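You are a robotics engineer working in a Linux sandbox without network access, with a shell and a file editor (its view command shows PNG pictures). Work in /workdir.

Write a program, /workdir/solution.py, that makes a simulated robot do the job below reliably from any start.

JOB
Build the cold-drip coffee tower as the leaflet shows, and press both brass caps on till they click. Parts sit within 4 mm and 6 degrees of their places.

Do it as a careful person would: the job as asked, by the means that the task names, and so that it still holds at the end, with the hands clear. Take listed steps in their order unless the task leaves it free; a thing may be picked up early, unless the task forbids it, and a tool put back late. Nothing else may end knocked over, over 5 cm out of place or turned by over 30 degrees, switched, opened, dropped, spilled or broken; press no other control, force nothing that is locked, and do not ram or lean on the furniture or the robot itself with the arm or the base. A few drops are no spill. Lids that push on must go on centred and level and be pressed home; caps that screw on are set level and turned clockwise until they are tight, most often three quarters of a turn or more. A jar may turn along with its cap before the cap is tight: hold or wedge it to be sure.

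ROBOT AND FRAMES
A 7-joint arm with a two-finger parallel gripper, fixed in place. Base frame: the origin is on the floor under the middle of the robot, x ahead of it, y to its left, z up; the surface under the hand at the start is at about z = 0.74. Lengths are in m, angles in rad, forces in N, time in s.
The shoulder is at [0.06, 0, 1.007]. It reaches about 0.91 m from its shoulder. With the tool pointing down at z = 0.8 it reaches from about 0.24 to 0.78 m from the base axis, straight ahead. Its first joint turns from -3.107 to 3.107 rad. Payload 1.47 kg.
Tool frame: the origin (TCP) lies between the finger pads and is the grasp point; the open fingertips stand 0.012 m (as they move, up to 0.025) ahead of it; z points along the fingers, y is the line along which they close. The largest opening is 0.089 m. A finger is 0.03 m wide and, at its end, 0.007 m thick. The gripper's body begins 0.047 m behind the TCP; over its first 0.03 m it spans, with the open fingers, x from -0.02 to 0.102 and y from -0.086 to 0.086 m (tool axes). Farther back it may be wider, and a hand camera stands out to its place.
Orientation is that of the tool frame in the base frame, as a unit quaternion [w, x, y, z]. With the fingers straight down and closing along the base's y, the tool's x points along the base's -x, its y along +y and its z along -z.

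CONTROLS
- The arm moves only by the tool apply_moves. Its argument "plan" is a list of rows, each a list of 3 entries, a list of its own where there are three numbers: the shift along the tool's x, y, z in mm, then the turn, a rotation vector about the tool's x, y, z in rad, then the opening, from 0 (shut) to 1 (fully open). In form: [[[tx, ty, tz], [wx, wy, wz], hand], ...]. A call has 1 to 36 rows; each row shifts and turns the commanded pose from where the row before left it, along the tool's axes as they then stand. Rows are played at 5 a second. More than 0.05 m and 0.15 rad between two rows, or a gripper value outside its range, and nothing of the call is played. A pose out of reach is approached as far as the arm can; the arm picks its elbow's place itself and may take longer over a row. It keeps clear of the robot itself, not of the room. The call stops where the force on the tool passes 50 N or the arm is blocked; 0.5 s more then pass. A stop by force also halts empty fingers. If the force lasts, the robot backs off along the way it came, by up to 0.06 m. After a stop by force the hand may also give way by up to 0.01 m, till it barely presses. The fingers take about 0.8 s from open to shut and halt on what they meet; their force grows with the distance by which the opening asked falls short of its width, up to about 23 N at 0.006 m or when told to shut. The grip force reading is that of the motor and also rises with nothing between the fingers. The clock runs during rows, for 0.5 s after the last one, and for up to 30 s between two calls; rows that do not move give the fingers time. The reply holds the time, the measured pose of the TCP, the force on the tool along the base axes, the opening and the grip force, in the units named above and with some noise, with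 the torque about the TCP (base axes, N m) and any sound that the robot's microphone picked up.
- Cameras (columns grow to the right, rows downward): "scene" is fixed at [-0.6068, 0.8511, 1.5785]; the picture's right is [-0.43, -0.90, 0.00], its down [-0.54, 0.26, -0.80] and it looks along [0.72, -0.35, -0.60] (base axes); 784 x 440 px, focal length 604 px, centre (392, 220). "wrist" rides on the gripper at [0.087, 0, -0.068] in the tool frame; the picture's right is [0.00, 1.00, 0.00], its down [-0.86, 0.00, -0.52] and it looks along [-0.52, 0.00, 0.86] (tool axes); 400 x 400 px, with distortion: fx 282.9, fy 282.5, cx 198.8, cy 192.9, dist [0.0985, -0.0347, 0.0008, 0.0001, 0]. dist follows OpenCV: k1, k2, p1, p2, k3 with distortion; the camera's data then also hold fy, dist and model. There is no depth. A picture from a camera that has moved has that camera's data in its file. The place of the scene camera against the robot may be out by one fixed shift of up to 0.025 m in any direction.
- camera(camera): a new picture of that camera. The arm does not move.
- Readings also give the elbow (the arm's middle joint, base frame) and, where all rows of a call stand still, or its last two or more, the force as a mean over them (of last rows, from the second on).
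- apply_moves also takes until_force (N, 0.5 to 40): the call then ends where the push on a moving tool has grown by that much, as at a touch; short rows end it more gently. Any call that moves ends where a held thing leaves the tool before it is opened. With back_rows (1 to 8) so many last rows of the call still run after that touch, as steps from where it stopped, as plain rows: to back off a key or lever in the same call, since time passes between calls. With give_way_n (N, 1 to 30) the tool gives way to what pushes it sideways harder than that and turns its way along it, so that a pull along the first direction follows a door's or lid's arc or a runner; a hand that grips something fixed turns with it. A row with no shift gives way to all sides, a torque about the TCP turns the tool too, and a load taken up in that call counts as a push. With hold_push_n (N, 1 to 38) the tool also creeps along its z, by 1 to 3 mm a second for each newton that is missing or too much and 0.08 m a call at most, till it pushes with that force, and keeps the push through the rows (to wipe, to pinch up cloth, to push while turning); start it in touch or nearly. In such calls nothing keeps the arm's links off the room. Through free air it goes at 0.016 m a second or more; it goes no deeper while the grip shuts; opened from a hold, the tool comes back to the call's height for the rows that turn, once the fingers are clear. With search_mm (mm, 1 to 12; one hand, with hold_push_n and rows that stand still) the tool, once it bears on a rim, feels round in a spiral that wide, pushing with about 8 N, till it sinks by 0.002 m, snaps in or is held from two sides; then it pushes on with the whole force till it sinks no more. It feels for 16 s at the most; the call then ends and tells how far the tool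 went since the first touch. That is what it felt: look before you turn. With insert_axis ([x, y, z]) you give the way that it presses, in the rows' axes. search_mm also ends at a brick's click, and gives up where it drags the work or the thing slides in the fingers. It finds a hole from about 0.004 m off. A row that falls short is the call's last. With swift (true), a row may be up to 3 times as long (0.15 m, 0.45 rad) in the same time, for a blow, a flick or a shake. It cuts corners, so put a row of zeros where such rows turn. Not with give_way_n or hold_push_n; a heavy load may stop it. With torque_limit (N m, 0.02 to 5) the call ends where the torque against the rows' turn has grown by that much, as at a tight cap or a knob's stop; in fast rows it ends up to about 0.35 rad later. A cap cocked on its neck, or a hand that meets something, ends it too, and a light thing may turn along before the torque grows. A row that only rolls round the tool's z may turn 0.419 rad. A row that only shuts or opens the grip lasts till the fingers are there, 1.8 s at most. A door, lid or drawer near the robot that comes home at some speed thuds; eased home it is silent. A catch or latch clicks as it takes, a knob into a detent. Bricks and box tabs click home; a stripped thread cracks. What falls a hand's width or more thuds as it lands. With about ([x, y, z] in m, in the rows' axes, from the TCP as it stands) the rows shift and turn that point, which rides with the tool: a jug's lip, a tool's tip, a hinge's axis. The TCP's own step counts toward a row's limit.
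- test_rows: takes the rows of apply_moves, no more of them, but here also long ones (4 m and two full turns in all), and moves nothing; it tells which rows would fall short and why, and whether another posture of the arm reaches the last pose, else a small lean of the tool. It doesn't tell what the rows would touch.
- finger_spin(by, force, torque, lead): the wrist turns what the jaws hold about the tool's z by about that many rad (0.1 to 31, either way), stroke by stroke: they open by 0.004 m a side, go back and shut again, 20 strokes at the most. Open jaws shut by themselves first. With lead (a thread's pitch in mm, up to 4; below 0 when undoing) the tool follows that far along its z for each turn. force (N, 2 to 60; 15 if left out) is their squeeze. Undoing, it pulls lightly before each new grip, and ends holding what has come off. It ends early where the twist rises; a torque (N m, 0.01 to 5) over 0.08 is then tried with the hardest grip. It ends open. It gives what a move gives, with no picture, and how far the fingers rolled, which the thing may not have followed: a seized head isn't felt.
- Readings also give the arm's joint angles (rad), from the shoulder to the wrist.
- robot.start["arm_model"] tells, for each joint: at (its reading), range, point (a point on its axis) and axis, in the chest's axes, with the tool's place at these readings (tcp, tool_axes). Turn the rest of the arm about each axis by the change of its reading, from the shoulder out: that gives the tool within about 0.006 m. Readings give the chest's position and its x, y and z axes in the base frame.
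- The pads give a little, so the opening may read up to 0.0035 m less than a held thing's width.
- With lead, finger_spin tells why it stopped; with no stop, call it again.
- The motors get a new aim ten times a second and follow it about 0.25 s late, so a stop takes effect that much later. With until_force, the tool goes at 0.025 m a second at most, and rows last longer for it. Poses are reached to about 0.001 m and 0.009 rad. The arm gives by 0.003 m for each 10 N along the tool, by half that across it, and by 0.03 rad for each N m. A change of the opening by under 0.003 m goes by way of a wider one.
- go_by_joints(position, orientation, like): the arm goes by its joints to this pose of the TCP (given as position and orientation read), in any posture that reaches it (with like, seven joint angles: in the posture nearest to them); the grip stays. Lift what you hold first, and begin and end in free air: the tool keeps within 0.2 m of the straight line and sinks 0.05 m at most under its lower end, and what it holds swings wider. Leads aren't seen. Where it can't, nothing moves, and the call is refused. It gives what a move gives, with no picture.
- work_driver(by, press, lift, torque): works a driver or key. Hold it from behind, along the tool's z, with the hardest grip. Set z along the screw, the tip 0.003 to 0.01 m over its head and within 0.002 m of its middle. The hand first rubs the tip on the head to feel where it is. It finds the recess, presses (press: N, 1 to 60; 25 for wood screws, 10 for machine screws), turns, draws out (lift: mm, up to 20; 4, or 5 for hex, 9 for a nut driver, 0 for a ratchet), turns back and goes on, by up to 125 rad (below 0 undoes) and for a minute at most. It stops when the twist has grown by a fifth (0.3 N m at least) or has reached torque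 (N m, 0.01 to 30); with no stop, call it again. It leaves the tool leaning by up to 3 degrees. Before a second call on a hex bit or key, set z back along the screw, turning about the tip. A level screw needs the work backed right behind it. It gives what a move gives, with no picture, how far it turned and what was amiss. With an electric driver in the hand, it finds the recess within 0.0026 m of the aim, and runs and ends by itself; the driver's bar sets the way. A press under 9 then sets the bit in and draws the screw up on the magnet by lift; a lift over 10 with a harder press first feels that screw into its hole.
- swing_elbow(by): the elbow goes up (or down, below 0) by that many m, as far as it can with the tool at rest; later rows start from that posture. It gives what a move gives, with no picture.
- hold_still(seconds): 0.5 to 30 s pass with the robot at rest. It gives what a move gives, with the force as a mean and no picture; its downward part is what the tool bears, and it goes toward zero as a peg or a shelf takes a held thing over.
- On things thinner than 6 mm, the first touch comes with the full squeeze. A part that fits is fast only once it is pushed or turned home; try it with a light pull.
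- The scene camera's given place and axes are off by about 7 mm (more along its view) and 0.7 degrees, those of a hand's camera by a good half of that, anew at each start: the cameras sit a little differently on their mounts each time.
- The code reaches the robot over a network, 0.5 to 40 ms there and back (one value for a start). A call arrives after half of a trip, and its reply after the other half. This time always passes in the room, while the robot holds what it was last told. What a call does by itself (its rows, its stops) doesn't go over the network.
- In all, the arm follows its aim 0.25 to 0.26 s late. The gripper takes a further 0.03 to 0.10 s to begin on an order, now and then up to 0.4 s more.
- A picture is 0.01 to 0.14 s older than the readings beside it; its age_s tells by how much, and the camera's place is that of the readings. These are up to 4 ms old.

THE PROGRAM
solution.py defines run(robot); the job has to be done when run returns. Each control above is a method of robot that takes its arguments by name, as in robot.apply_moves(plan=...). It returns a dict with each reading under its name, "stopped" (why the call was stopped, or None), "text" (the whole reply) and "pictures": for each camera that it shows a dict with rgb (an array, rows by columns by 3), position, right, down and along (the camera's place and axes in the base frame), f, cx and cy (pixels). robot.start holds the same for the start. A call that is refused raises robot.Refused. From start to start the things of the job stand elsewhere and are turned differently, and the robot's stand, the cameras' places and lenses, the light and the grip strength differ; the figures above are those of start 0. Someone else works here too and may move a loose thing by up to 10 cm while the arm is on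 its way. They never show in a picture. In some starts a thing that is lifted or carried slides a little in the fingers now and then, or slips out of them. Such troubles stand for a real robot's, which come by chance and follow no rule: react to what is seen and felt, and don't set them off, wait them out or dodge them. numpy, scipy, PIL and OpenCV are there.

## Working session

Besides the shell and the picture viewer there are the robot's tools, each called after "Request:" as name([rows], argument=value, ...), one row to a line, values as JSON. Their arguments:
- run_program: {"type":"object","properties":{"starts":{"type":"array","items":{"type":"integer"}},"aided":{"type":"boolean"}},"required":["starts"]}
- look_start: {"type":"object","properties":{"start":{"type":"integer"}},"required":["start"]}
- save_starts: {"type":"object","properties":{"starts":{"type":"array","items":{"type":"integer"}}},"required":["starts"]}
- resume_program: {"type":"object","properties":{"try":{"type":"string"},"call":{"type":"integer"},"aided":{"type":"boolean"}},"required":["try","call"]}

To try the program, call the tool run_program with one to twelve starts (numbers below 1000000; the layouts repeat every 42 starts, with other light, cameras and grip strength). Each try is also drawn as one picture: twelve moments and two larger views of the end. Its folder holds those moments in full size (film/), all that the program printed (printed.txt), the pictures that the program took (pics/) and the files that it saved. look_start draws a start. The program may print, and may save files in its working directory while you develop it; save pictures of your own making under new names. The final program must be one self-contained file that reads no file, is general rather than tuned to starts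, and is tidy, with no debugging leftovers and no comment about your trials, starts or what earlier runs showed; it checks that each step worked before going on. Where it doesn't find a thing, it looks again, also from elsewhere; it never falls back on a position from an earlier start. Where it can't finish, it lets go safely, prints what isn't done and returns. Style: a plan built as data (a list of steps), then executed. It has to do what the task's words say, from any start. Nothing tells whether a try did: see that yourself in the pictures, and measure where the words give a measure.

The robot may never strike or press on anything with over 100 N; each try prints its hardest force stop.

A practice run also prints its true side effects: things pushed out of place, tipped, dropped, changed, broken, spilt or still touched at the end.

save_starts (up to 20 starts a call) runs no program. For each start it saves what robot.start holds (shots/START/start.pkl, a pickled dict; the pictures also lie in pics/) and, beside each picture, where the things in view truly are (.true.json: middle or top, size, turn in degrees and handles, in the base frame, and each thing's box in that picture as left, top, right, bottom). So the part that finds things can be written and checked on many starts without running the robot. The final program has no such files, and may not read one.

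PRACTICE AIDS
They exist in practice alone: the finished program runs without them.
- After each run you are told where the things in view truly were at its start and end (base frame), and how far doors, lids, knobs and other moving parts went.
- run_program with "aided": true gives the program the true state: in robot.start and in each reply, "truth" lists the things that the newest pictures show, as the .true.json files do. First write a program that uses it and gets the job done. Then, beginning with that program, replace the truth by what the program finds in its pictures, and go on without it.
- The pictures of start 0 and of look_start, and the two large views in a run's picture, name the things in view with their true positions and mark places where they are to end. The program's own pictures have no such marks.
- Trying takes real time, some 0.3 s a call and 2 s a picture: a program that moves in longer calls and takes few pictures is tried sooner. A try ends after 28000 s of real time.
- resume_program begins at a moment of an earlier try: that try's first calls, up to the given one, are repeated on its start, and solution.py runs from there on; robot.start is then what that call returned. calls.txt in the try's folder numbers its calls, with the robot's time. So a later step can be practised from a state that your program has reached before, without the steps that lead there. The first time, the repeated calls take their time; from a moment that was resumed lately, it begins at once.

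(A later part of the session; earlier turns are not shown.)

```bash
cd /workdir && cat mk.sh && wc -l src/*.py && cat src/a_data.py src/b_vision.py
```

```text
#!/bin/bash
# mk.sh [final]
cd /workdir; cat src/*.py > solution.py; [ "$1" = final ] || cat dev/wrap.py >> solution.py; python -c "import ast;ast.parse(open('solution.py').read())" && wc -l solution.py
  367 src/a_data.py
  485 src/b_vision.py
  300 src/c_room.py
   86 src/d_arm.py
  264 src/e_bench.py
  478 src/f_build.py
 1980 total
"""Builds the cold-drip coffee tower in the order of its leaflet.

Things are found by fitting their outlines to the wrist camera's pictures; the
same fit calibrates that camera. Each part is looked at before it is gripped,
in the hand before it is seated, and on the tower after it is let go.
"""
import copy
import itertools
from collections import Counter
from dataclasses import dataclass, replace
from functools import cache, cached_property, partial
from operator import attrgetter, itemgetter
from typing import NamedTuple

import cv2
import numpy as np
from scipy.spatial import ConvexHull
from scipy.spatial.transform import Rotation

MM = 0.001
UP = np.array([0.0, 0.0, 1.0])
DOWN = np.diag([1.0, -1.0, -1.0])
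TABLE = 0.7414
PIN = 66 * MM
UPRIGHT = 0.88  # cosine of the largest tilt at which a part still counts as upright
COST, SCORE = itemgetter(0), attrgetter("score")


# ---------------------------------------------------------------- the plan

class Step(NamedTuple):
    action: str    # "fit" a loose part, or "press" a fitted one home
    part: str
    side: int      # 0 on the tower's axis, -1 or 1 on one of its two pins
    on: str        # the part that centres it
    height: float  # of the part's foot over the base's foot, mm
    travel: float  # from the first possible touch down to the seat, mm


PLAN = [
    Step("fit", "beaker", 0, "base", 18, 6),
    Step("fit", "dark post", 1, "base", 24, 22),
    Step("fit", "dark post", -1, "base", 24, 22),
    Step("fit", "dark shelf", 0, "dark post", 112, 32),
    Step("fit", "grounds cup", 0, "dark shelf", 106, 18),
    Step("fit", "mesh filter", 0, "grounds cup", 129, 31),
    Step("fit", "drip ring", 0, "grounds cup", 154, 6),
    Step("fit", "pale post", 1, "dark post", 124, 20),
    Step("fit", "pale post", -1, "dark post", 124, 20),
    Step("fit", "pale shelf", 0, "pale post", 204, 22),
    Step("fit", "brass cap", 1, "pale post", 216, 10),
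    Step("press", "brass cap", 1, "pale post", 216, 10),
    Step("fit", "brass cap", -1, "pale post", 216, 10),
    Step("press", "brass cap", -1, "pale post", 216, 10),
    Step("fit", "dripper", 0, "pale shelf", 196, 20),
    Step("fit", "water flask", 0, "dripper", 220, 12),
    Step("fit", "flask lid", 0, "water flask", 288, 6),
]


class Trouble(Exception):
    """Something did not work; the message says what."""


# ---------------------------------------------------------------- geometry

def turn(x=0.0, y=0.0, z=0.0):
    """The rotation matrix of a rotation vector."""
    return cv2.Rodrigues(np.array([x, y, z], float))[0]


def rotvec(matrix):
    return Rotation.from_matrix(matrix).as_rotvec()


def wrap(angle):
    return (angle + np.pi) % (2 * np.pi) - np.pi


def length(vectors):
    return np.sqrt(np.einsum("...i,...i", vectors, vectors))


def unit(vectors):
    return vectors / (length(vectors)[..., None] + 1e-12)


def circle(radius, height, count):
    angles = np.arange(count) * 2 * np.pi / count
    return np.c_[radius * np.cos(angles), radius * np.sin(angles), np.full(count, height)]


def disc(centre, radius, step):
    """A level grid of points around centre."""
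    ticks = np.arange(-round(radius / step), round(radius / step) + 1) * step
    x, y = np.meshgrid(ticks, ticks)
    inside = np.hypot(x, y) <= radius + step / 2
    return centre + np.c_[x[inside], y[inside], np.zeros(inside.sum())]


class Pose(NamedTuple):
    p: np.ndarray
    R: np.ndarray

    def __matmul__(self, other):
        return Pose(self.p + self.R @ other.p, self.R @ other.R)

    def inverse(self):
        return Pose(-self.p @ self.R, self.R.T)

    def outward(self, points):
        return np.asarray(points) @ self.R.T + self.p

    def inward(self, points):
        return (points - self.p) @ self.R

    def shifted(self, by):
        return Pose(self.p + by, self.R)

    def raised(self, by):
        return self.shifted(UP * by)

    @property
    def yaw(self):
        return np.arctan2(self.R[1, 0], self.R[0, 0])

    @property
    def tilt(self):
        return np.arccos(np.clip(self.R[2, 2], -1, 1))


# ---------------------------------------------------------------- the kit

class Hold(NamedTuple):
    """Where the pads go on an upright part, in mm."""
    width: float
    tip: float    # height of the fingertips
    floor: float  # no corner of a finger may go lower
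    top: float    # where the gripped face ends

    @property
    def slide(self):
        """How far the part can slide down before it leaves the pads, in m."""
        return (self.top - self.tip + 3) * MM


class Swatch(NamedTuple):
    """A circle around a part's axis, in mm, that shows one of its colours."""
    radius: float
    height: float
    tint: tuple         # against the mat's: log red/green, blue/green, green
    matt: bool = False  # as bright from every side


@dataclass(eq=False)
class Shape:
    """A thing's form in mm, with the origin under the middle of its foot."""
    drums: tuple = ()   # upright cylinders: x, radius, low, high
    rims: tuple = ()    # round edges that show: x, radius, height
    boxes: tuple = ()   # y, half length, half width, height
    lines: tuple = ()   # other straight edges that show: start, end
    bore: float = 0     # inner radius of a see-through vessel
    socket: float = 0   # radius of the hole in its underside
    rest: float = 0     # how high over the table it is kept
    count: int = 1
    hold: Hold = None
    swatches: tuple = ()
    spacing: float = 2.5  # of the outline's points along the rims

    @property
    def is_round(self):
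        return not self.boxes and not self.lines

    @property
    def is_flat(self):
        return self.height < 1.4 * self.radius

    @cached_property
    def height(self):
        return MM * max([drum[3] for drum in self.drums] + [box[3] for box in self.boxes] + [0])

    @cached_property
    def radius(self):
        return MM * max([drum[1] for drum in self.drums] + [box[2] for box in self.boxes] + [0])

    @cached_property
    def outline(self):
        """Rows of point, tangent and bulge; a drum's side lies by its bulge off the axis."""
        rows = []

        def add_line(start, end, bulge=0.0, gap=2.5):
            start, span = np.array(start, float), np.subtract(end, start)
            count = max(1, int(length(span) / gap))
            rows.extend([*(start + span * (i + 0.5) / count) * MM, *unit(span), bulge * MM] for i in range(count))

        for x, radius, height in self.rims:
            for point in circle(radius, height, int(6.25 * max(8, radius) / self.spacing)):
                rows.append([*(point + [x, 0, 0]) * MM, -point[1] / radius, point[0] / radius, 0, 0])
        for (x, radius, low, high), side in itertools.product(self.drums, (-1, 1)):
            if high - low > 8:
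                add_line([x, 0, low + 2], [x, 0, high - 2], side * radius)
        for y, dx, dy, height in self.boxes:
            corners = [[a * dx, y + b * dy, height] for a, b in ((1, 1), (-1, 1), (-1, -1), (1, -1))]
            for i in range(4):
                add_line(corners[i - 1], corners[i])
        for start, end in self.lines:
            add_line(start, end, gap=12)
        return np.array(rows)

    @cached_property
    def hull(self):
        """Points all over its outside."""
        points = [circle(radius, height, 12) + [x, 0, 0] for x, radius, low, high in self.drums
                  for height in np.linspace(low, high, 2 + int((high - low) / 40))]
        for y, dx, dy, height in self.boxes:
            points.append(list(itertools.product(np.linspace(-dx, dx, 11), (y - dy, y, y + dy), (0, height))))
        return np.vstack(points) * MM

    @cached_property
    def toppled(self):
        """As it looks when it is not upright: its outside alone."""
        body = self.swatches[0]._replace(height=self.height / 2 / MM, matt=False)
        if not self.is_round:
            underside, holes = (*self.boxes[0][:3], 0.6), [(x, radius, 0) for x, radius, _ in self.rims]
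            return replace(self, boxes=(*self.boxes, underside), rims=(*self.rims, *holes), swatches=(body,))
        rims = {height: (0, radius - 0.3, height) for _, radius, *ends in sorted(self.drums) for height in ends}
        socket = [(0, self.socket, 0)] if self.socket else []
        return replace(self, rims=(*rims.values(), *socket), bore=0, swatches=(body, *self.swatches[1:]),
                       spacing=min(4, self.height / 8 / MM))

    @cached_property
    def attitudes(self):
        """The ways in which a round part can lie: its tilt, and the height of its middle."""
        profile = np.array([(side * radius, height) for _, radius, *ends in self.drums
                            for height in ends for side in (-1, 1)]) * MM - [0, self.height / 2]
        hull = ConvexHull(profile)
        return sorted((np.arctan2(abs(out), -up), -offset)
                      for (out, up, offset), face in zip(hull.equations, profile[hull.simplices])
                      if out > -1e-9 and np.clip(0, *np.sort(face @ [-up, out])) ** 2 < (0.1 * self.height) ** 2)

    def outline_from(self, eyes):
        """The rows of the outline that show from any of these places."""
        hidden = np.all([self.hides(self.outline[:, :3], eye) for eye in eyes], 0)
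        return self.outline[~hidden | (self.outline[:, 6] != 0) | bool(self.bore)]

    def hides(self, points, eye):
        """Which points (in this shape's frame) lie behind it as seen from the eye."""
        start = points / MM
        ray = eye / MM - start
        ray[np.abs(ray) < 1e-9] = 1e-9
        skin = 0.3

        def slab(axis, low, high):
            ends = (np.array([[low + skin], [high - skin]]) - start[:, axis]) / ray[:, axis]
            return np.clip(np.sort(ends, axis=0), 0, 1)

        hidden = np.zeros(len(points), bool)
        for x, radius, low, high in self.drums:
            enter, leave = slab(2, low, high)
            off, way = start[:, :2] - [x, 0], ray[:, :2]
            nearest = np.clip(-(off * way).sum(1) / (way * way).sum(1), enter, leave)
            hidden |= (enter < leave) & (length(off + nearest[:, None] * way) < radius - skin)
        for y, dx, dy, height in self.boxes:
            slabs = np.array([slab(0, -dx, dx), slab(1, y - dy, y + dy), slab(2, 0, height)])
            hidden |= slabs[:, 0].max(0) < slabs[:, 1].min(0)
        return hidden


def post_shape(radius, body, total, tint):
    return Shape(drums=((0, radius, 0, body), (0, 5, body, total)), socket=6,
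                 rims=((0, 10.8, body), (0, radius, 0.6), (0, 3.3, total)), spacing=1.5,
                 rest=8, count=2, hold=Hold(22, body - 26, 0, body),
                 swatches=(Swatch(3, body - 25, tint, True), Swatch(2, total - 10, (0.17, -0.7, -0.3))))


def shelf_shape(hole, tint):
    return Shape(boxes=((0, 82, 28, 12),), rims=((0, hole, 12), (-66, 6, 12), (66, 6, 12)), rest=12,
                 hold=Hold(56, 2, 1.5, 12), swatches=(Swatch((hole + 28) / 2, 12, tint, True),))


LEAFLET_SLOPE = np.radians(60)


def leaflet_shape():
    def spot(x, y):
        return x, y * np.cos(LEAFLET_SLOPE), 4 + y * np.sin(LEAFLET_SLOPE)

    return Shape(lines=(*((spot(-200, y), spot(200, y)) for y in (0, 8, 94, 182, 270, 300)),
                        *((spot(x, 8), spot(x, 270)) for x in (-210, -201, -121, -40.5, 40.5, 121, 201, 210))))


SHAPES = {
    "base": Shape(boxes=((0, 95, 55, 24),), drums=((-66, 5, 24, 46), (66, 5, 24, 46)),
                  rims=((0, 29.25, 24),)),
    "rack": Shape(boxes=((-45, 80, 5, 12), (45, 80, 5, 12), (0, 5, 40, 10))),
    "peg board": Shape(boxes=((0, 95, 24, 8),), drums=tuple((x, 4, 8, 22) for x in (-75, -25, 25, 75))),
    "leaflet": leaflet_shape(),
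    "beaker": Shape(drums=((0, 28, 0, 78),), rims=((0, 28, 78), (0, 25.4, 78.3), (0, 26.2, 0)), bore=25.5,
                    hold=Hold(56, 54, 0, 78), swatches=(Swatch(12, 30, (-0.1, 0.12, -0.15)),)),
    "dark post": post_shape(10.8, 88, 120, tint=(0.2, -0.12, -1.0)),
    "pale post": post_shape(11, 80, 102, tint=(0.15, -0.19, -0.42)),
    "dark shelf": shelf_shape(21, tint=(0.18, -0.04, -0.6)),
    "pale shelf": shelf_shape(14, tint=(0.1, -0.15, 0.0)),
    "grounds cup": Shape(drums=((0, 28, 18, 54), (0, 20, 0, 18)), bore=25.5,
                         rims=((0, 28, 54), (0, 25.4, 54.2), (0, 25.2, 23.5), (0, 20, 18), (0, 3, 23)),
                         hold=Hold(56, 30, 21, 54), swatches=(Swatch(14, 28, (0.19, -0.27, -0.42)),)),
    "mesh filter": Shape(drums=((0, 23.4, 0, 2.6), (0, 3, 2.6, 19), (0, 6.5, 19, 30)),
                         rims=((0, 23.4, 3), (0, 6.4, 19)),
                         hold=Hold(13, 19, 4, 29), swatches=(Swatch(16, 2, (-0.06, 0.14, -0.17)),)),
    "drip ring": Shape(drums=((0, 28, 6, 16), (0, 24, 0, 6)), socket=18,
                       rims=((0, 27.8, 16), (0, 18, 16.3), (0, 28, 6)),
                       hold=Hold(56, 7.5, 6.5, 16), swatches=(Swatch(23, 16, (-0.06, 0.14, -0.95)),)),
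    "brass cap": Shape(drums=((0, 11, 0, 12.6), (0, 7, 12.6, 17)), rims=((0, 11, 0.4), (0, 11, 12.6), (0, 7, 17)),
                       socket=6, count=2,
                       hold=Hold(22, 3.5, 2.5, 12.6), swatches=(Swatch(5, 8, (0.19, -0.87, -0.25)),)),
    "dripper": Shape(drums=((0, 20.8, 20, 36), (0, 12.3, 0, 20)),
                     rims=((0, 20.7, 36), (0, 17.7, 36.2), (0, 20.8, 20)),
                     hold=Hold(41.5, 23, 22, 36), swatches=(Swatch(12, 28, (0.19, -0.9, -0.3)),)),
    "water flask": Shape(drums=((0, 29, 14, 74), (0, 16, 0, 14)), bore=26.5,
                         rims=((0, 29, 74), (0, 26.5, 74.2), (0, 26.3, 19.3), (0, 16, 14), (0, 3, 19)),
                         hold=Hold(58, 50, 15, 74), swatches=(Swatch(12, 35, (-0.09, 0.1, -0.15)),)),
    "flask lid": Shape(drums=((0, 29, 6, 12), (0, 9, 12, 28), (0, 25, 0, 6)),
                       rims=((0, 29, 12.2), (0, 28.9, 6.6), (0, 9, 26.2), (0, 9, 13.4), (0, 7, 28)),
                       hold=Hold(18, 16, 15, 26), swatches=(Swatch(20, 12, (0.155, -0.01, -0.6)),)),
}
PARTS = [name for name, shape in SHAPES.items() if shape.hold]


@dataclass(eq=False)
class Thing:
    name: str
    pose: Pose
    score: float = 0.0

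    @property
    def is_upright(self):
        return self.pose.R[2, 2] > UPRIGHT

    @property
    def shape(self):
        return SHAPES[self.name] if self.is_upright else SHAPES[self.name].toppled

    @property
    def middle(self):
        return self.pose.outward(UP * self.shape.height / 2)

    @property
    def upended(self):
        """The pose, end for end, that looks most like a round part's own."""
        _, _, low, high = self.shape.drums[0]
        stands = abs(self.pose.R[2, 2]) > UPRIGHT
< truncated lines 363-588 >
...:, :3] @ view.camera.R[:, 2]),
                         -edge_equations(edges, view.camera.p, view.tool.R, reach)[0], own]
            index = np.r_[0:7, 6 * i + 7:6 * i + 13]
            normal[np.ix_(index, index)] += rows.T @ rows
            right[index] += rows.T @ gaps
        zoom, *changes = np.linalg.solve(normal, right)
        changes = np.reshape(changes, (-1, 6))
        mount.zoom *= 1 + zoom
        mount.pose = nudged(mount.pose, changes[0], mount.pose.p, np.eye(3))
        for thing, change in zip(things, changes[1:]):
            thing.pose = nudged(thing.pose, change, thing.middle, np.eye(3))
        for view in views:
            view.aim()


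def agreement(views, outline, places, rotations):
    """How well the outline runs along edges, for each place and each rotation."""
    total = np.zeros((2, len(places), len(rotations)))
    batch = max(1, min(30000, 100000 // (len(rotations) * len(outline))))
    for view in views:
        to_camera = np.swapaxes(rotations, 1, 2) @ view.camera.R
        points, tangents = (np.moveaxis(part @ to_camera, -1, 0).astype(np.float32)
                            for part in (outline[:, :3], outline[:, 3:6]))
        bulge = outline[:, 6].astype(np.float32)
        origins = view.camera.inward(places).astype(np.float32)
        near = np.flatnonzero(np.abs(origins[:, :2]).max(1) < 0.7 * origins[:, 2] + np.abs(points).max())
        for first in range(0, len(near), batch):
            chunk = near[first:first + batch]
            x, y, z = origins[chunk].T[..., None, None] + points[:, None]
            z = np.maximum(z, 0.02)
            x, y = x / z, y / z
            dx, dy = tangents[0] - x * tangents[2], tangents[1] - y * tangents[2]
            squared = dx * dx + dy * dy + 1e-6
            aside = bulge / z * np.sqrt(squared + (x * dy - y * dx) ** 2) / squared
            pixels = view.distort(x - dy * aside, y + dx * aside)
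            field = sample(view.field, pixels.reshape(len(chunk), -1, 2)).reshape(*x.shape, 3)
            along = (field[..., 0] * (dx * dx - dy * dy) + field[..., 1] * 2 * dx * dy) / squared
            total[:, chunk] += along.sum(-1), field[..., 2].sum(-1)
    return total[0] / (total[1] + 0.7 * len(outline))


def thinned(rows, count):
    return rows[np.linspace(0, len(rows) - 1, min(count, len(rows))).astype(int)]


def best_poses(views, outline, places, rotations, count=1, apart=0.012):
    """The poses, no two at the same place, where the outline agrees best with the edges."""
    rotations = np.array(rotations)
    scores = np.hstack([agreement(views, outline, places, rotations[first:first + 100])
                        for first in range(0, len(rotations), 100)])
    best, poses = scores.max(1), []
    while len(poses) < count and best.max() > -1:
        i = best.argmax()
        poses.append(Pose(places[i], rotations[scores[i].argmax()]))
        best[length(places[:, :2] - places[i, :2]) < apart] = -1
    return poses


def log_tint(views, points, others=()):
    """The median colour at the points as log red/green, blue/green and green; None if out of sight."""
    colours = np.vstack([sample(view.image, view.project(points)[None])[0][unhidden(view, points, others)]
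                         for view in views])
    if not len(colours):
        return None
    red, green, blue = np.log(colours + 4).T
    return np.median([red - green, blue - green, green], axis=1)


def rate(views, thing, mat_tint, others=()):
    """Scores a thing by its outline; lower if little of it is in sight, and the more its colour is off."""
    thing.score, in_sight = outline_match(views, [thing], others)
    if mat_tint is None:
        return thing
    thing.score *= min(1, in_sight / 1.3)
    for swatch in thing.shape.swatches:
        points = thing.pose.outward(circle(swatch.radius, swatch.height, 12) * MM)
        tint = log_tint(views, points, [other for other in others if other is not thing])
        if tint is not None:
            spread = [0.08, 0.12, 0.18 if swatch.matt else 0.5] + np.abs(swatch.tint) * [0.3, 0.4, 0.15]
            off = np.abs(tint - mat_tint - swatch.tint) / spread
            thing.score /= 1 + max(0.0, off.max() - 1) ** 2
    return thing


def spins(step, span=2 * np.pi):
    return [turn(z=angle) for angle in np.arange(0, span - 1e-6, step)]


def rest_slack(thing):
    """How far a thing's pose on the table may differ from a rough guess."""
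    if thing.name == "base":
        return 10, 10, 2, 0, 0, 5
    return (5, 5, 1, 1, 1, 0) if thing.shape.is_round else (5, 5, 4, 5, 5, 5)


def levelled(thing):
    """A thing's pose; made exact if it is round and stands on either end, on the table or on its peg."""
    shape, axis = thing.shape, thing.pose.R[:, 2]
    lowest = thing.middle[2] - shape.height / 2
    for level in (TABLE, TABLE + shape.rest * MM):
        if shape.is_round and abs(axis[2]) > 0.993 and abs(lowest - level) < 4 * MM:
            middle = thing.middle + UP * (np.clip(lowest, level - MM, level) - lowest)
            return thing_about(thing.name, Pose(middle, turn(*-tipping(axis * np.sign(axis[2]))) @ thing.pose.R)).pose
    return thing.pose


def plate_poses(views, shape, centre, radius):
    """Likely poses of a plate: first where its middle hole may be, then how it may lie around that."""
    outline = thinned(shape.outline, 60)
    hole = thinned(shape.outline[length(shape.outline[:, :2]) < 0.9 * shape.radius], 20)
    rests, tilts = [(0, [np.eye(3)])], [np.eye(3)]
    if shape.rest:
        rests += [(6, tilts[:]), (12, tilts[:]), (8, [turn(*0.28 * axis) for axis in circle(1, 0, 6)])]
        tilts += [turn(x=a) for a in (-0.32, -0.2, 0.2, 0.32)] + [turn(y=a) for a in (-0.14, -0.08, 0.08, 0.14)]
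    middle = UP * shape.height
    hole, outline = (rows - np.r_[middle, 0, 0, 0, 0] for rows in (hole, outline))
    grid = disc(centre + middle, radius, 3 * MM)
    places = [pose.p for rest, rotations in rests
              for pose in best_poses(views, hole, grid + UP * rest * MM, rotations, 30)]
    poses = []
    rotations = [spin @ tilt for spin in spins(np.radians(3), np.pi) for tilt in tilts]
    for rough in best_poses(views, outline, np.array(places), rotations, 4):
        nearby = rough.p + np.array(list(itertools.product((-2, 0, 2), repeat=3))) * MM
        rotations = [turn(z=rough.yaw + angle) @ tilt for angle in np.radians(np.arange(-4, 5)) for tilt in tilts]
        pose = best_poses(views, outline, nearby, rotations)[0]
        poses.append(pose.shifted(-pose.R @ middle))
    return poses


def find_upright(views, name, centre, radius, mat_tint, others=()):
    """Likely places of an upright thing around centre, which lies on the table; best first."""
    shape = SHAPES[name]
    if shape.is_round:
        places = disc(centre + UP * shape.rest * MM, radius, 3 * MM)
        poses = best_poses(views, thinned(shape.outline_from([UP * 0.4]), 36), places, [np.eye(3)], 8)
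    else:
        poses = plate_poses(views, shape, centre, radius)
    things = [Thing(name, pose) for pose in poses]
    for thing in things:
        fit(views, [thing], rest_slack(thing), reaches=(3, 2, 1.5) if shape.is_round else (5, 4, 3, 2, 1.5))
        rate(views, thing, mat_tint, others)
    return sorted(things, key=SCORE, reverse=True)


def centred_outline(shape, eyes, count):
    """Some rows of the outline, as seen from the eyes, with the origin in the shape's middle."""
    return thinned(shape.outline_from(eyes), count) - np.r_[UP * shape.height / 2, 0, 0, 0, 0]


def thing_about(name, middle):
    """The thing whose middle has this pose."""
    return Thing(name, middle.shifted(-middle.R[:, 2] * SHAPES[name].height / 2))


def lying(tilt, step):
    """The rotations, a step apart, of a round part that lies at this tilt."""
    return [spin @ turn(y=tilt) for spin in spins(step if np.sin(tilt) > 0.1 else 2 * np.pi)]


def fallen_poses(views, clues, shape, tilt, places):
    """Rough poses of the middle of a round part that lies at this tilt: flat on the places, and propped up."""
    step = min(0.2, 0.008 / shape.height)
    eyes = [UP * shape.height / 2 + 0.4 * turn(y=tilt + off)[2] for off in (-0.3, 0.3)]
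    outline, rotations = centred_outline(shape, eyes, 50), lying(tilt, step)
    flat, propped = [], []
    for clue in clues:
        for rough in best_poses([clue], outline, places, rotations, 3):
            ray = clue.camera.p - rough.p
            leant = [turn(z=a * step / 2) @ rough.R @ turn(y=b * step) for b in (0, -1, 1, -2, 2, -3, 3)
                     for a in range(-2, 3)]
            for found, rises, turns in ((flat, [0], leant[:5] + rotations), (propped, range(0, 19, 3), leant)):
                nearby = np.vstack([disc(rough.p + ray * rise * MM / ray[2], 2 * MM, 2 * MM) for rise in rises])
                pose = best_poses(views, outline, nearby, turns)[0]
                found.append((-agreement(views, outline, pose.p[None], pose.R[None]).item(), pose))
    return [[pose for _, pose in sorted(found, key=COST)[:3]] for found in (flat, propped)]


def find_fallen(views, clues, name, centre, radius, mat_tint, others):
    """Likely poses of a round part that lies, leans or stands on the level of centre, and around it."""
    shape, things = SHAPES[name].toppled, []
    flat, propped = (5, 5, 0.1, 0.1, 0.1, 10), (5, 5, 0.5, 5, 5, 10)

    def consider(middle, slack):
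        thing = thing_about(name, middle)
        fit(views, [thing], slack, others)
        things.append(rate(views, thing, mat_tint, others))

    leans = [(tilt, np.cos(tilt) * shape.height / 2 + np.sin(tilt) * shape.radius)
             for tilt in (0.4, 0.8, 1.2) if shape.height > 4 * shape.radius]
    for tilt, height in shape.attitudes + leans:
        places = disc(centre + UP * height, radius, np.clip(radius / 20, 2 * MM, 4 * MM))
        for poses, slack in zip(fallen_poses(views, clues, shape, tilt, places), (flat, propped)):
            for pose, flip in itertools.product(poses, (np.eye(3), DOWN)):
                axes = pose.R @ flip
                eyes = [thing_about(name, Pose(pose.p, axes)).pose.inward(view.camera.p) for view in views]
                along = pose.p + np.outer(np.arange(-0.5, 0.5, 0.02) * shape.height, axes[:, 2])
                consider(best_poses(views, centred_outline(shape, eyes, 150), along, [axes])[0], slack)
    spot = np.r_[max(things, key=SCORE).middle[:2], centre[2]]
    for tilt, height in shape.attitudes:
        for axes in lying(tilt, 0.4):
            consider(Pose(spot + UP * height, axes), flat)
    return things


def find_propped(views, clues, name, centre, radius, mat_tint, others):
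    """Likely poses of a plate that is propped up or stands on an edge, on the level of centre and around it."""
    shape, things = SHAPES[name].toppled, []
    shifts = np.array(list(itertools.product(range(-24, 25, 8), range(-9, 10, 3), range(-6, 16, 3)))) * MM
    wobbles = [turn(z=yaw) @ turn(y=pitch) @ turn(x=roll) for yaw in (-0.04, 0, 0.04)
               for pitch in np.linspace(-0.15, 0.15, 7) for roll in (-0.15, 0, 0.15)]
    for attitude in [turn(x=roll) for roll in (0.6, 1.05, 1.5)] + [turn(y=pitch) for pitch in (0, 0.3, 0.6)]:
        height = shape.height / 2 * attitude[2, 2] - (shape.hull @ attitude[2]).min() + 3 * MM
        outline = centred_outline(shape, [0.4 * attitude[2]], 40)
        places, rotations = disc(centre + UP * height, radius + 0.03, 4 * MM), [spin @ attitude for spin in spins(0.08)]
        found = [(-agreement([clue], outline, rough.p[None], rough.R[None]).item(), rough)
                 for clue in clues for rough in best_poses([clue], outline, places, rotations, 2, 0.04)]
        for _, rough in sorted(found, key=COST)[:4]:
            spin = rough.R @ attitude.T
            eyes = [thing_about(name, rough).pose.inward(view.camera.p) for view in views]
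            pose = best_poses(views, centred_outline(shape, eyes, 80), rough.p + shifts @ spin.T,
                              [spin @ wobble @ attitude for wobble in wobbles])[0]
            along = np.outer(np.arange(-0.04, 0.04, MM), pose.R[:, 0])
            thing = find_nearby(views, thing_about(name, pose), along, [np.eye(3)], others, (4, 4, 4, 5, 5, 5))
            things.append(rate(views, thing, mat_tint, others))
    return things


def find_nearby(views, thing, shifts, turns, others, slack=(1, 1, 1, 2, 2, 2)):
    """The thing at the best of the given shifts and turns from where it was taken to be."""
    outline = centred_outline(thing.shape, [thing.pose.inward(view.camera.p) for view in views], 80)
    poses = best_poses(views, outline, thing.middle + shifts, [rotation @ thing.pose.R for rotation in turns], 3, 0.003)
    things = [thing_about(thing.name, pose) for pose in poses]
    others = [other for other in others if other is not thing]
    for option in things:
        fit(views, [option], slack, others, (3, 2, 1.5))
        rate(views, option, None, others)
    return max(things, key=SCORE)


def find_stand(views, name, parts, others):
    """The best place, near the parts that are kept on it, of a stand."""
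    views = [view.without(others) for view in views]
    places = np.vstack([disc(np.r_[part.pose.p[:2], TABLE], 0.07, 4 * MM) for part in parts])
    poses = best_poses(views, thinned(SHAPES[name].outline, 50), places, spins(np.radians(4), np.pi), 4)
    things = [Thing(name, pose) for pose in poses]
    for thing in things:
        fit(views, [thing], (10, 10, 0, 0, 0, 5), others, (4, 3, 2))
        rate(views, thing, None, others)
    return max(things, key=SCORE)


def find_leaflet(views, base, heading):
    """The leaflet behind the base: its level lines give yaw and distance, the others its side."""
    outline = SHAPES["leaflet"].outline
    level = outline[(outline[:, 3] > 0.9) & (np.abs(outline[:, 0]) < 0.12)]
    things = []
    for yaw in heading - np.pi / 2 + np.radians(np.arange(-50, 50)):
        axes = turn(z=yaw)
        pose = best_poses(views, level, base.p + np.outer(np.arange(0.04, 0.45, 0.002), axes[:, 1]), [axes])[0]
        places = pose.p + np.outer(np.arange(-0.3, 0.3, 0.003), axes[:, 0])
        scores = agreement(views, outline[::3], places, axes[None])[:, 0]
        things.append(Thing("leaflet", Pose(places[scores.argmax()], axes), scores.max()))
    leaflet = max(things, key=SCORE)
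    fit(views, [leaflet], (10, 10, 0, 0, 0, 3))
    return rate(views, leaflet, None)


def overlap(one, other):
    """Whether one thing claims the other's spot, rather than lying beside it or on it."""
    lowest = other.pose.inward(one.pose.outward(one.shape.hull))[:, 2].min()
    if one.shape.is_round and any(lowest > (height - 8) * MM for *_, height in other.shape.boxes):
        return False
    ones, others = (thing.pose.outward(np.outer([0.25, 0.5, 0.75], UP * thing.shape.height)) for thing in (one, other))
    return length((ones[:, None] - others)[..., :2]).min() < 0.75 * (one.shape.radius + other.shape.radius)
```

```bash
cd /workdir && cat src/c_room.py
```

```text
# ---------------------------------------------------------------- room to move

SHOULDER = np.array([0.06, 0.0, 1.007])
UPPER_ARM, FOREARM, WRIST_OFFSET, HAND = 0.298, 0.351, 0.076, 0.247
FINGER = ((0, 7), (10, 8.5), (20, 10), (35, 16), (46, 24), (54, 30), (61, 36), (75, 42))  # mm from the tip, thickness
PALM = ((0, -50, -82, 35), (0, 0, -82, 35), (0, 50, -82, 35), (0, 0, -130, 48), (0, 0, -185, 48),
        (0, 0, -245, 55), (93, 0, -78, 32), (60, 0, -120, 30))  # balls: x, y, z, radius in mm
PAD = 11  # mm from the fingertips to where the pads hold best


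def bearing(point):
    return np.arctan2(point[1] - SHOULDER[1], point[0] - SHOULDER[0])


def hand(yaw, lean=0.0):
    """The tool's axes: fingers down, the camera's side toward yaw, the fingers leant that way."""
    return turn(z=yaw) @ turn(y=-lean) @ DOWN


def tipping(axis):
    """The rotation vector that takes the vertical to this axis."""
    return unit(np.cross(UP, axis + [1e-9, 0, 0])) * np.arccos(np.clip(axis[2], -1, 1))


def to_polar(tool):
    """Bearing, radius, height, yaw and two tilts of the tool, as seen from the shoulder."""
    heading = bearing(tool.p)
    axes = turn(z=-heading) @ tool.R @ DOWN
    tilt = tipping(axes[:, 2])
    yaw = Pose(tool.p, turn(*-tilt) @ axes).yaw
    return np.array([heading, length(tool.p[:2] - SHOULDER[:2]), tool.p[2], yaw, tilt[0], tilt[1]])


def from_polar(polar):
    heading, radius, height, yaw, *tilt = polar
    place = np.r_[SHOULDER[:2], 0] + turn(z=heading) @ [radius, 0, height]
    return Pose(place, turn(z=heading) @ turn(*tilt) @ hand(yaw))


def wrist_of(tool):
    axis = tool.R[:, 2]
    inward = SHOULDER - tool.p
    return tool.p - HAND * axis + WRIST_OFFSET * unit(inward - (inward @ axis) * axis)


def spare_reach(tool):
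    """How far the arm is from being stretched out or folded up."""
    span = length(wrist_of(tool) - SHOULDER)
    return min(UPPER_ARM + FOREARM - span, span - 0.17)


def strain(tool, lift):
    """How awkward the arm's posture is from this pose up to lift above it."""
    spare = min(spare_reach(tool), spare_reach(tool.raised(lift)))
    if spare < 0.004:
        return np.inf
    yaw, aside, inward = to_polar(tool)[3:]
    tilt = np.hypot(aside, inward + 0.2)
    if abs(yaw) > 2.6 or tilt > 1.5 or inward < -0.8:
        return np.inf
    return 3 * max(0, 1 - spare / 0.025) ** 2 + 0.1 * yaw ** 2 + 0.5 * tilt + 3 * max(0, tilt - 0.8) ** 2


def drawn_in(polar):
    """The same pose, nearer to the shoulder if it is too far."""
    polar = polar.copy()
    while polar[1] > 0.45 and spare_reach(from_polar(polar)) < 0.004:
        polar[1] -= 0.004
    return polar


def arm_points(tool):
    """Points along the forearm and the upper arm, with the elbow up."""
    wrist = wrist_of(tool)
    span, way = length(wrist - SHOULDER), unit(wrist - SHOULDER)
    along = (UPPER_ARM ** 2 - FOREARM ** 2 + span ** 2) / (2 * span)
    elbow = SHOULDER + along * way + np.sqrt(max(UPPER_ARM ** 2 - along ** 2, 0)) * unit(UP - way[2] * way)
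    return np.linspace(wrist, elbow, 7)


def hand_balls(opening):
    """The hand as rows of x, y, z, radius and the clearance that it should have."""
    tip = tip_depth(opening) / MM
    fingers = [(x, side * (opening / MM / 2 + out), tip - back, 0, 4 + back / 8)
               for side in (-1, 1) for x in np.linspace(-15, 15, 5) for back, out in ((0, 0), *FINGER)]
    return np.array(fingers + [(*ball, 22) for ball in PALM]) * MM


def is_near(tool, other):
    return length(tool.p - other.p) < 0.012 and abs(tool.R[:, 1] @ other.R[:, 1]) > 0.9


def beyond(*gaps):
    """The signed distance from a solid, given those from its faces."""
    gaps = np.stack(gaps, -1)
    return length(np.maximum(gaps, 0)) + np.minimum(gaps.max(-1), 0)


def distance_to(thing, points, skirt=1000):
    """From points to a thing; under an upright one, skirt mm count as taken too."""
    x, y, z = np.moveaxis(thing.pose.inward(points) / MM, -1, 0)
    if thing.name == "leaflet":
        return MM * beyond(np.abs(x) - 210, z * np.cos(LEAFLET_SLOPE) - y * np.sin(LEAFLET_SLOPE) - 4, z - 266)
    shape, under = thing.shape, -z - skirt * thing.is_upright
    gaps = [beyond(np.abs(x) - dx, np.abs(y - at) - dy, z - high, under) for at, dx, dy, high in shape.boxes]
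    for at, radius, low, high in shape.drums:
        out = np.hypot(x - at, y)
        wall = np.maximum(out - radius, shape.bore - out) if 0 < shape.bore < radius else out - radius
        gaps.append(beyond(wall, z - high, under + low))
    return MM * np.min(gaps, 0)


class Room:
    """The space that the things leave for the arm."""

    def __init__(self, things, snags=()):
        self.things, self.snags = things, snags
        kit = [thing.middle for thing in things if thing.name != "leaflet"] + [SHOULDER]
        self.border = ConvexHull(np.vstack([point + circle(0.07, 0, 8) for point in kit])[:, :2]).equations

    def leeway(self, tools, opening, load=(), margin=0.0):
        """For each tool pose the least clearance, as a share of the one wished for; load is held points."""
        balls = np.vstack([hand_balls(opening), *([*point, 0, 0.005] for point in load)])
        centres = np.array([np.vstack([tool.outward(balls[:, :3]), arm_points(tool)]) for tool in tools])
        radii, wishes = np.vstack([balls[:, 3:], np.tile([0.05, 0.03], (centres.shape[1] - len(balls), 1))]).T
        gaps = np.min([distance_to(thing, centres) for thing in self.things], 0)
        gaps = np.minimum(gaps, centres[..., 2] - TABLE + 2 * MM * (radii == 0))
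        return np.minimum(((gaps - radii) / (wishes + margin)).min(1), 1)

    def trespass(self, tool):
        """How far the camera or the wrist goes low outside the kit, where strange things may stand."""
        points = tool.outward(np.array(PALM[3:-1])[:, :3] * MM)
        out = (points[:, :2] @ self.border[:, :2].T + self.border[:, 2]).max(1)
        return max(0.0, np.minimum(out + 0.03, TABLE + 0.2 - points[:, 2]).max())

    def costs(self, tools, opening, lift):
        """How awkward each tool pose is to come down to from lift above it; infinite where it can't be done."""
        costs = np.array([strain(tool, lift) + 3 * sum(is_near(tool, snag) for snag in self.snags) for tool in tools])
        reached = np.flatnonzero(np.isfinite(costs))
        if len(reached):
            leeway = self.leeway([tools[i] for i in reached], opening)
            trespass = np.array([self.trespass(tools[i]) for i in reached])
            costs[reached] += np.where(leeway > 0.2, 10 * (1 - leeway) ** 2 + 30 * trespass, np.inf)
        return costs

    def route(self, start, goal, opening, load=(), sag=0.0):
        """Tool poses up from start, over everything and down to goal, both polar; the load may slide down by sag."""
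        def leeway(*corners):
            tools = [from_polar(corners[0]), *sweep(corners[0], corners[-1], 4)]
            return self.leeway(tools, opening, [*load, *(point + UP * sag for point in load)], 0.015).min()

        near = length(from_polar(start).p[:2] - from_polar(goal).p[:2]) < 0.03 and abs(start[3] - goal[3]) < 0.4
        wishes = leeway(start), min(leeway(start), leeway(goal)) if near else 1, leeway(goal)
        hang = max([0.025, *(point[2] for point in load)])
        lowest = max(min(start[2], goal[2]), 0 if near else TABLE + 0.095 + hang)
        options = []
        for height in np.arange(min(lowest, 1.25), 1.26, 0.025):
            up, over = (drawn_in(np.r_[end[:2], max(end[2], height), end[3:]]) for end in (start, goal))
            legs = (start, up), (up, over), (over, goal)
            options.append((max(wish - leeway(*leg) for leg, wish in zip(legs, wishes)), height, legs))
            if options[-1][0] < 0.1:
                break
        lack, _, legs = min(options)
        if lack > 0.6:
            raise Trouble("there is no free way for the arm")
        return [tool for leg in legs for tools in [sweep(*leg)] for tool in tools + tools[-1:]]


def sweep(start, goal, per_row=1):
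    """Tool poses from one polar pose to another, as far apart as the rows of a call may be."""
    change = goal - start
    shift = length(change[:3] * [max(start[1], goal[1]), 1, 1])
    twist = abs(change[0] + change[3]) + length(change[4:]) + abs(change[0]) * max(length(start[4:]), length(goal[4:]))
    count = per_row * int(np.ceil(max(shift / 0.04, twist / 0.13)))
    return [from_polar(start + change * (i + 1) / count) for i in range(count)]


class Grip(NamedTuple):
    cost: float
    tool: Pose    # in the part's frame
    width: float  # of the part between the pads
    play: float   # between each pad and the part as the fingers come down

    @property
    def opening(self):
        return self.width + 2 * self.play


def grips_at(cost, axes, offset, height, width):
    """A roomy and a tight grip with the pads at this offset and height in the part's frame, in mm."""
    place = np.array([offset, 0, height]) * MM - axes[:, 2] * (tip_depth(width * MM) - PAD * MM)
    return [Grip(cost + risk, Pose(place, axes), width * MM, play * MM) for play, risk in ((6, 0), (3, 1))]


@cache
def grips(shape):
    """Ways to hold an upright part, the surest first."""
    hold, options = shape.hold, []
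    for lean in np.linspace(-0.6, 0.6, 17 if shape.is_round else 13):
        cost = 2 * abs(lean) + 6 * lean ** 2
        if shape.is_round:
            lowest = hold.floor + PAD * np.cos(lean) + 15 * abs(np.sin(lean))
            for offset in (0, -9, 9):
                options += grips_at(cost + abs(offset) / 3, hand(0, lean), offset,
                                    max(hold.tip + PAD / np.cos(lean), lowest), hold.width)
            continue
        rolls = 0, -0.08, 0.08, -0.14, 0.14, -0.21, 0.21, -0.28, 0.28
        offsets = 0, -18, 18, -36, 36, -52, 52, -67, 67
        for roll, offset, bite in itertools.product(rolls, offsets, (10, 6.5, 3.5)):
            height = hold.top - bite - hold.width / 2 * abs(np.tan(roll)) + PAD * np.cos(lean)
            options += grips_at(cost + 18 * abs(roll) + (offset / 35) ** 2 + (10 - bite) ** 2 / 25,
                                turn(x=roll) @ hand(0, lean), offset - PAD * np.sin(lean), height, hold.width)
    return sorted(options, key=COST)


@cache
def cross_grips(shape):
    """Ways to hold a toppled round part: across its widest drum, from any side."""
    _, radius, low, high = shape.drums[0]
    options = []
    leans, rolls = np.radians(np.arange(-180, 180, 6)), np.radians(np.arange(-30, 31, 10))
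    for lean, roll, along, shallow in itertools.product(leans, rolls, (0, -0.27, 0.27, 0.42), (0, 6)):
        sunk = PAD * abs(np.sin(lean)) + 15 * abs(np.cos(lean))  # how far the fingers reach past the axis
        offset = -np.sign(lean) * min(shallow + max(0, sunk + 2 - radius), sunk - 4)
        cost, height = 4 * along ** 2 + 4 * abs(roll) + shallow / 6, low + (0.5 + along) * (high - low)
        options += [grip._replace(tool=Pose(np.zeros(3), turn(z=roll)) @ grip.tool)
                    for grip in grips_at(cost, hand(0, lean), offset, height, 2 * radius)]
    return sorted((grip for grip in options if grip.tool.inward(shape.hull)[:, 2].min() > -0.036), key=COST)


def lean_of(tool):
    return np.arctan2(tool.R[2, 0], -tool.R[2, 2])


def stance(shape, grip, tilt):
    """The tool's pose over a spot for setting a part down at a tilt; the part may tip the last bit by itself."""
    swing = -np.copysign(tilt, lean_of(grip.tool))
    if shape.is_round:
        foot = length(shape.hull[shape.hull[:, 2] == 0]).max()
        tips_back = 0.8 if shape.is_flat else 0.4 * np.arctan(2 * foot / shape.height)
        give = (0.05 if shape.is_flat else 0.3) if tilt else tips_back
        lean = lean_of(grip.tool) + swing
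        swing += np.clip(np.clip(lean, -0.4, 0.6) - lean, -give, give)
    part = Pose(np.zeros(3), turn(*swing * grip.tool.R[:, 1]))
    tool = part @ grip.tool
    fingers = tool.outward(hand_balls(grip.opening)[:, :3])
    lowest = min(part.outward(shape.hull)[:, 2].min(), fingers[:, 2].min() - 2 * MM)
    return tool.shifted(-np.r_[part.outward(UP * shape.height / 2)[:2], lowest])


def likenesses(shape, pose):
    """The poses in which a part looks the same; for a round one on its side, those whose y is level."""
    axis = pose.R[:, 2]
    on_side = shape.is_round and abs(axis[2]) < UPRIGHT
    axes = turn(z=np.arctan2(axis[1], axis[0])) @ turn(y=pose.tilt) if on_side else pose.R
    return [Pose(pose.p, axes @ spin) for spin in spins(np.pi / 18 if shape.is_round and not on_side else np.pi)]


def headroom(shape):
    """How far above its grip the hand is clear of a part and sees it."""
    return max(0.055, shape.height - shape.hold.tip * MM + 0.02)


def best_tool(room, shape, pose, in_part, opening, lift):
    """The cost and the tool's pose for holding a part at this pose, given the tool's pose in the part's frame."""
    tools = [like @ in_part for like in likenesses(shape, pose)]
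    costs = room.costs(tools, opening, lift)
    return costs.min(), tools[costs.argmin()]


def seating_tool(room, step, seat, grip):
    return best_tool(room, SHAPES[step.part], seat, grip.tool, grip.width + 2 * MM, (step.travel + 20) * MM)


class Take(NamedTuple):
    """A way to pick a part up."""
    cost: float
    part: Thing = None
    grip: Grip = None
    tool: Pose = None


def take_with(room, part, grip):
    cost, tool = best_tool(room, part.shape, part.pose, grip.tool, grip.opening, headroom(part.shape))
    return Take(cost + grip.cost, part, grip, tool)


def best_take(room, part, step=None, seat=None):
    """The best way to take an upright part; given a step and its seat, one with which it can be seated too."""
    best = Take(np.inf)
    for grip in grips(part.shape) if part.is_upright else ():
        if grip.cost >= best.cost:
            break
        take = take_with(room, part, grip)
        if step and take.cost < best.cost:
            take = take._replace(cost=take.cost + seating_tool(room, step, seat, grip)[0])
        best = min(best, take, key=COST)
    return best
```

```bash
cd /workdir && cat src/d_arm.py
```

```text
# ---------------------------------------------------------------- the arm

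class Arm:
    """The robot's controls, in terms of tool poses."""

    def __init__(self, robot):
        self.robot, self.mount = robot, Mount()
        self.jaws = OPEN
        self.sounds = []
        self.start_from(robot.start)

    def start_from(self, reply):
        self.read(reply)
        self.aim = self.pose  # the commanded pose

    def read(self, reply):
        w, x, y, z = reply["orientation"]
        self.pose = Pose(np.array(reply["position"]), Rotation.from_quat([x, y, z, w]).as_matrix())
        self.force = np.array(reply.get("mean force", reply["contact_force"]))
        self.opening, self.stopped = reply["opening"], reply["stopped"]
        self.joints = np.array(reply["joint angles"])
        if reply.get("heard"):
            self.sounds.append(str(reply["heard"]))

    @property
    def polar(self):
        polar = to_polar(self.aim)
        polar[3] = wrap(polar[3] + self.joints[6]) - self.joints[6]
        return polar

    def follow(self, tools, **options):
        """Commands the poses, one a row; tells whether the arm got through without a stop."""
        for first in range(0, len(tools), 36):
            path = [self.aim, *tools[first:first + 36]]
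            moves = [before.inverse() @ after for before, after in zip(path, path[1:])]
            rows = [[(move.p / MM).tolist(), rotvec(move.R).tolist(), min(1.0, self.jaws / OPEN)] for move in moves]
            self.read(self.robot.apply_moves(plan=rows, **options))
            self.aim = path[-1]
            lag = self.pose.p - self.aim.p
            if not self.stopped and length(lag) > (6 + length(self.force)) * MM:
                self.stopped = "it fell short"
            if self.stopped:
                way = unit(path[-1].p - path[0].p)
                self.aim = self.aim.shifted(way * (way @ lag)) if "on the row's line" in self.stopped else self.pose
                return False
            if length(self.force) < 2 and len(rows) > 3:
                self.aim = Pose(self.aim.p + 0.3 * lag, self.aim.R @ turn(*0.3 * rotvec(self.aim.R.T @ self.pose.R)))
        return True

    def settle(self):
        self.start_from(self.robot.hold_still(seconds=0.5))

    @property
    def is_wound_up(self):
        return max(abs(self.joints[2]), abs(self.joints[4]) - max(0, abs(self.polar[4]) - 0.3)) > 1.2

    def unwind(self):
        """Brings the joints back to their plain posture; the tool must be high in free air."""
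        self.start_from(self.robot.swing_elbow(by=0.2))
        if self.is_wound_up:
            like = self.joints * [0, 1, 0, 1, 0, 1, 0] + [self.polar[0], 0, 0, 0, 0, 0, -self.polar[3]]
            x, y, z, w = Rotation.from_matrix(self.pose.R).as_quat().tolist()
            self.start_from(self.robot.go_by_joints(position=self.pose.p.tolist(), orientation=[w, x, y, z],
                                                    like=like.tolist()))

    def line(self, goal, step=0.02, rest=0, **options):
        """Goes straight to the goal and stays there for some rows."""
        shift, twist = goal.p - self.aim.p, rotvec(self.aim.R.T @ goal.R)
        count = max(1, int(np.ceil(max(length(shift) / step, length(twist) / 0.1))))
        shares = np.minimum(np.arange(1, count + rest + 1) / count, 1)
        return self.follow([Pose(self.aim.p + s * shift, self.aim.R @ turn(*s * twist)) for s in shares], **options)

    def ease(self, goal, until_force=5):
        """Goes gently to the goal or to a touch, making up for how far the tool is off its aim."""
        amended = Pose(goal.p + self.aim.p - self.pose.p, goal.R @ self.pose.R.T @ self.aim.R)
        return self.line(amended, step=0.002, until_force=until_force)

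    def set_jaws(self, opening):
        self.jaws = opening
        self.follow([self.aim] * 2)

    def look(self):
        picture = self.robot.camera(camera="wrist")["pictures"]["wrist"]
        return View(picture, self.pose, self.opening, self.mount)
```

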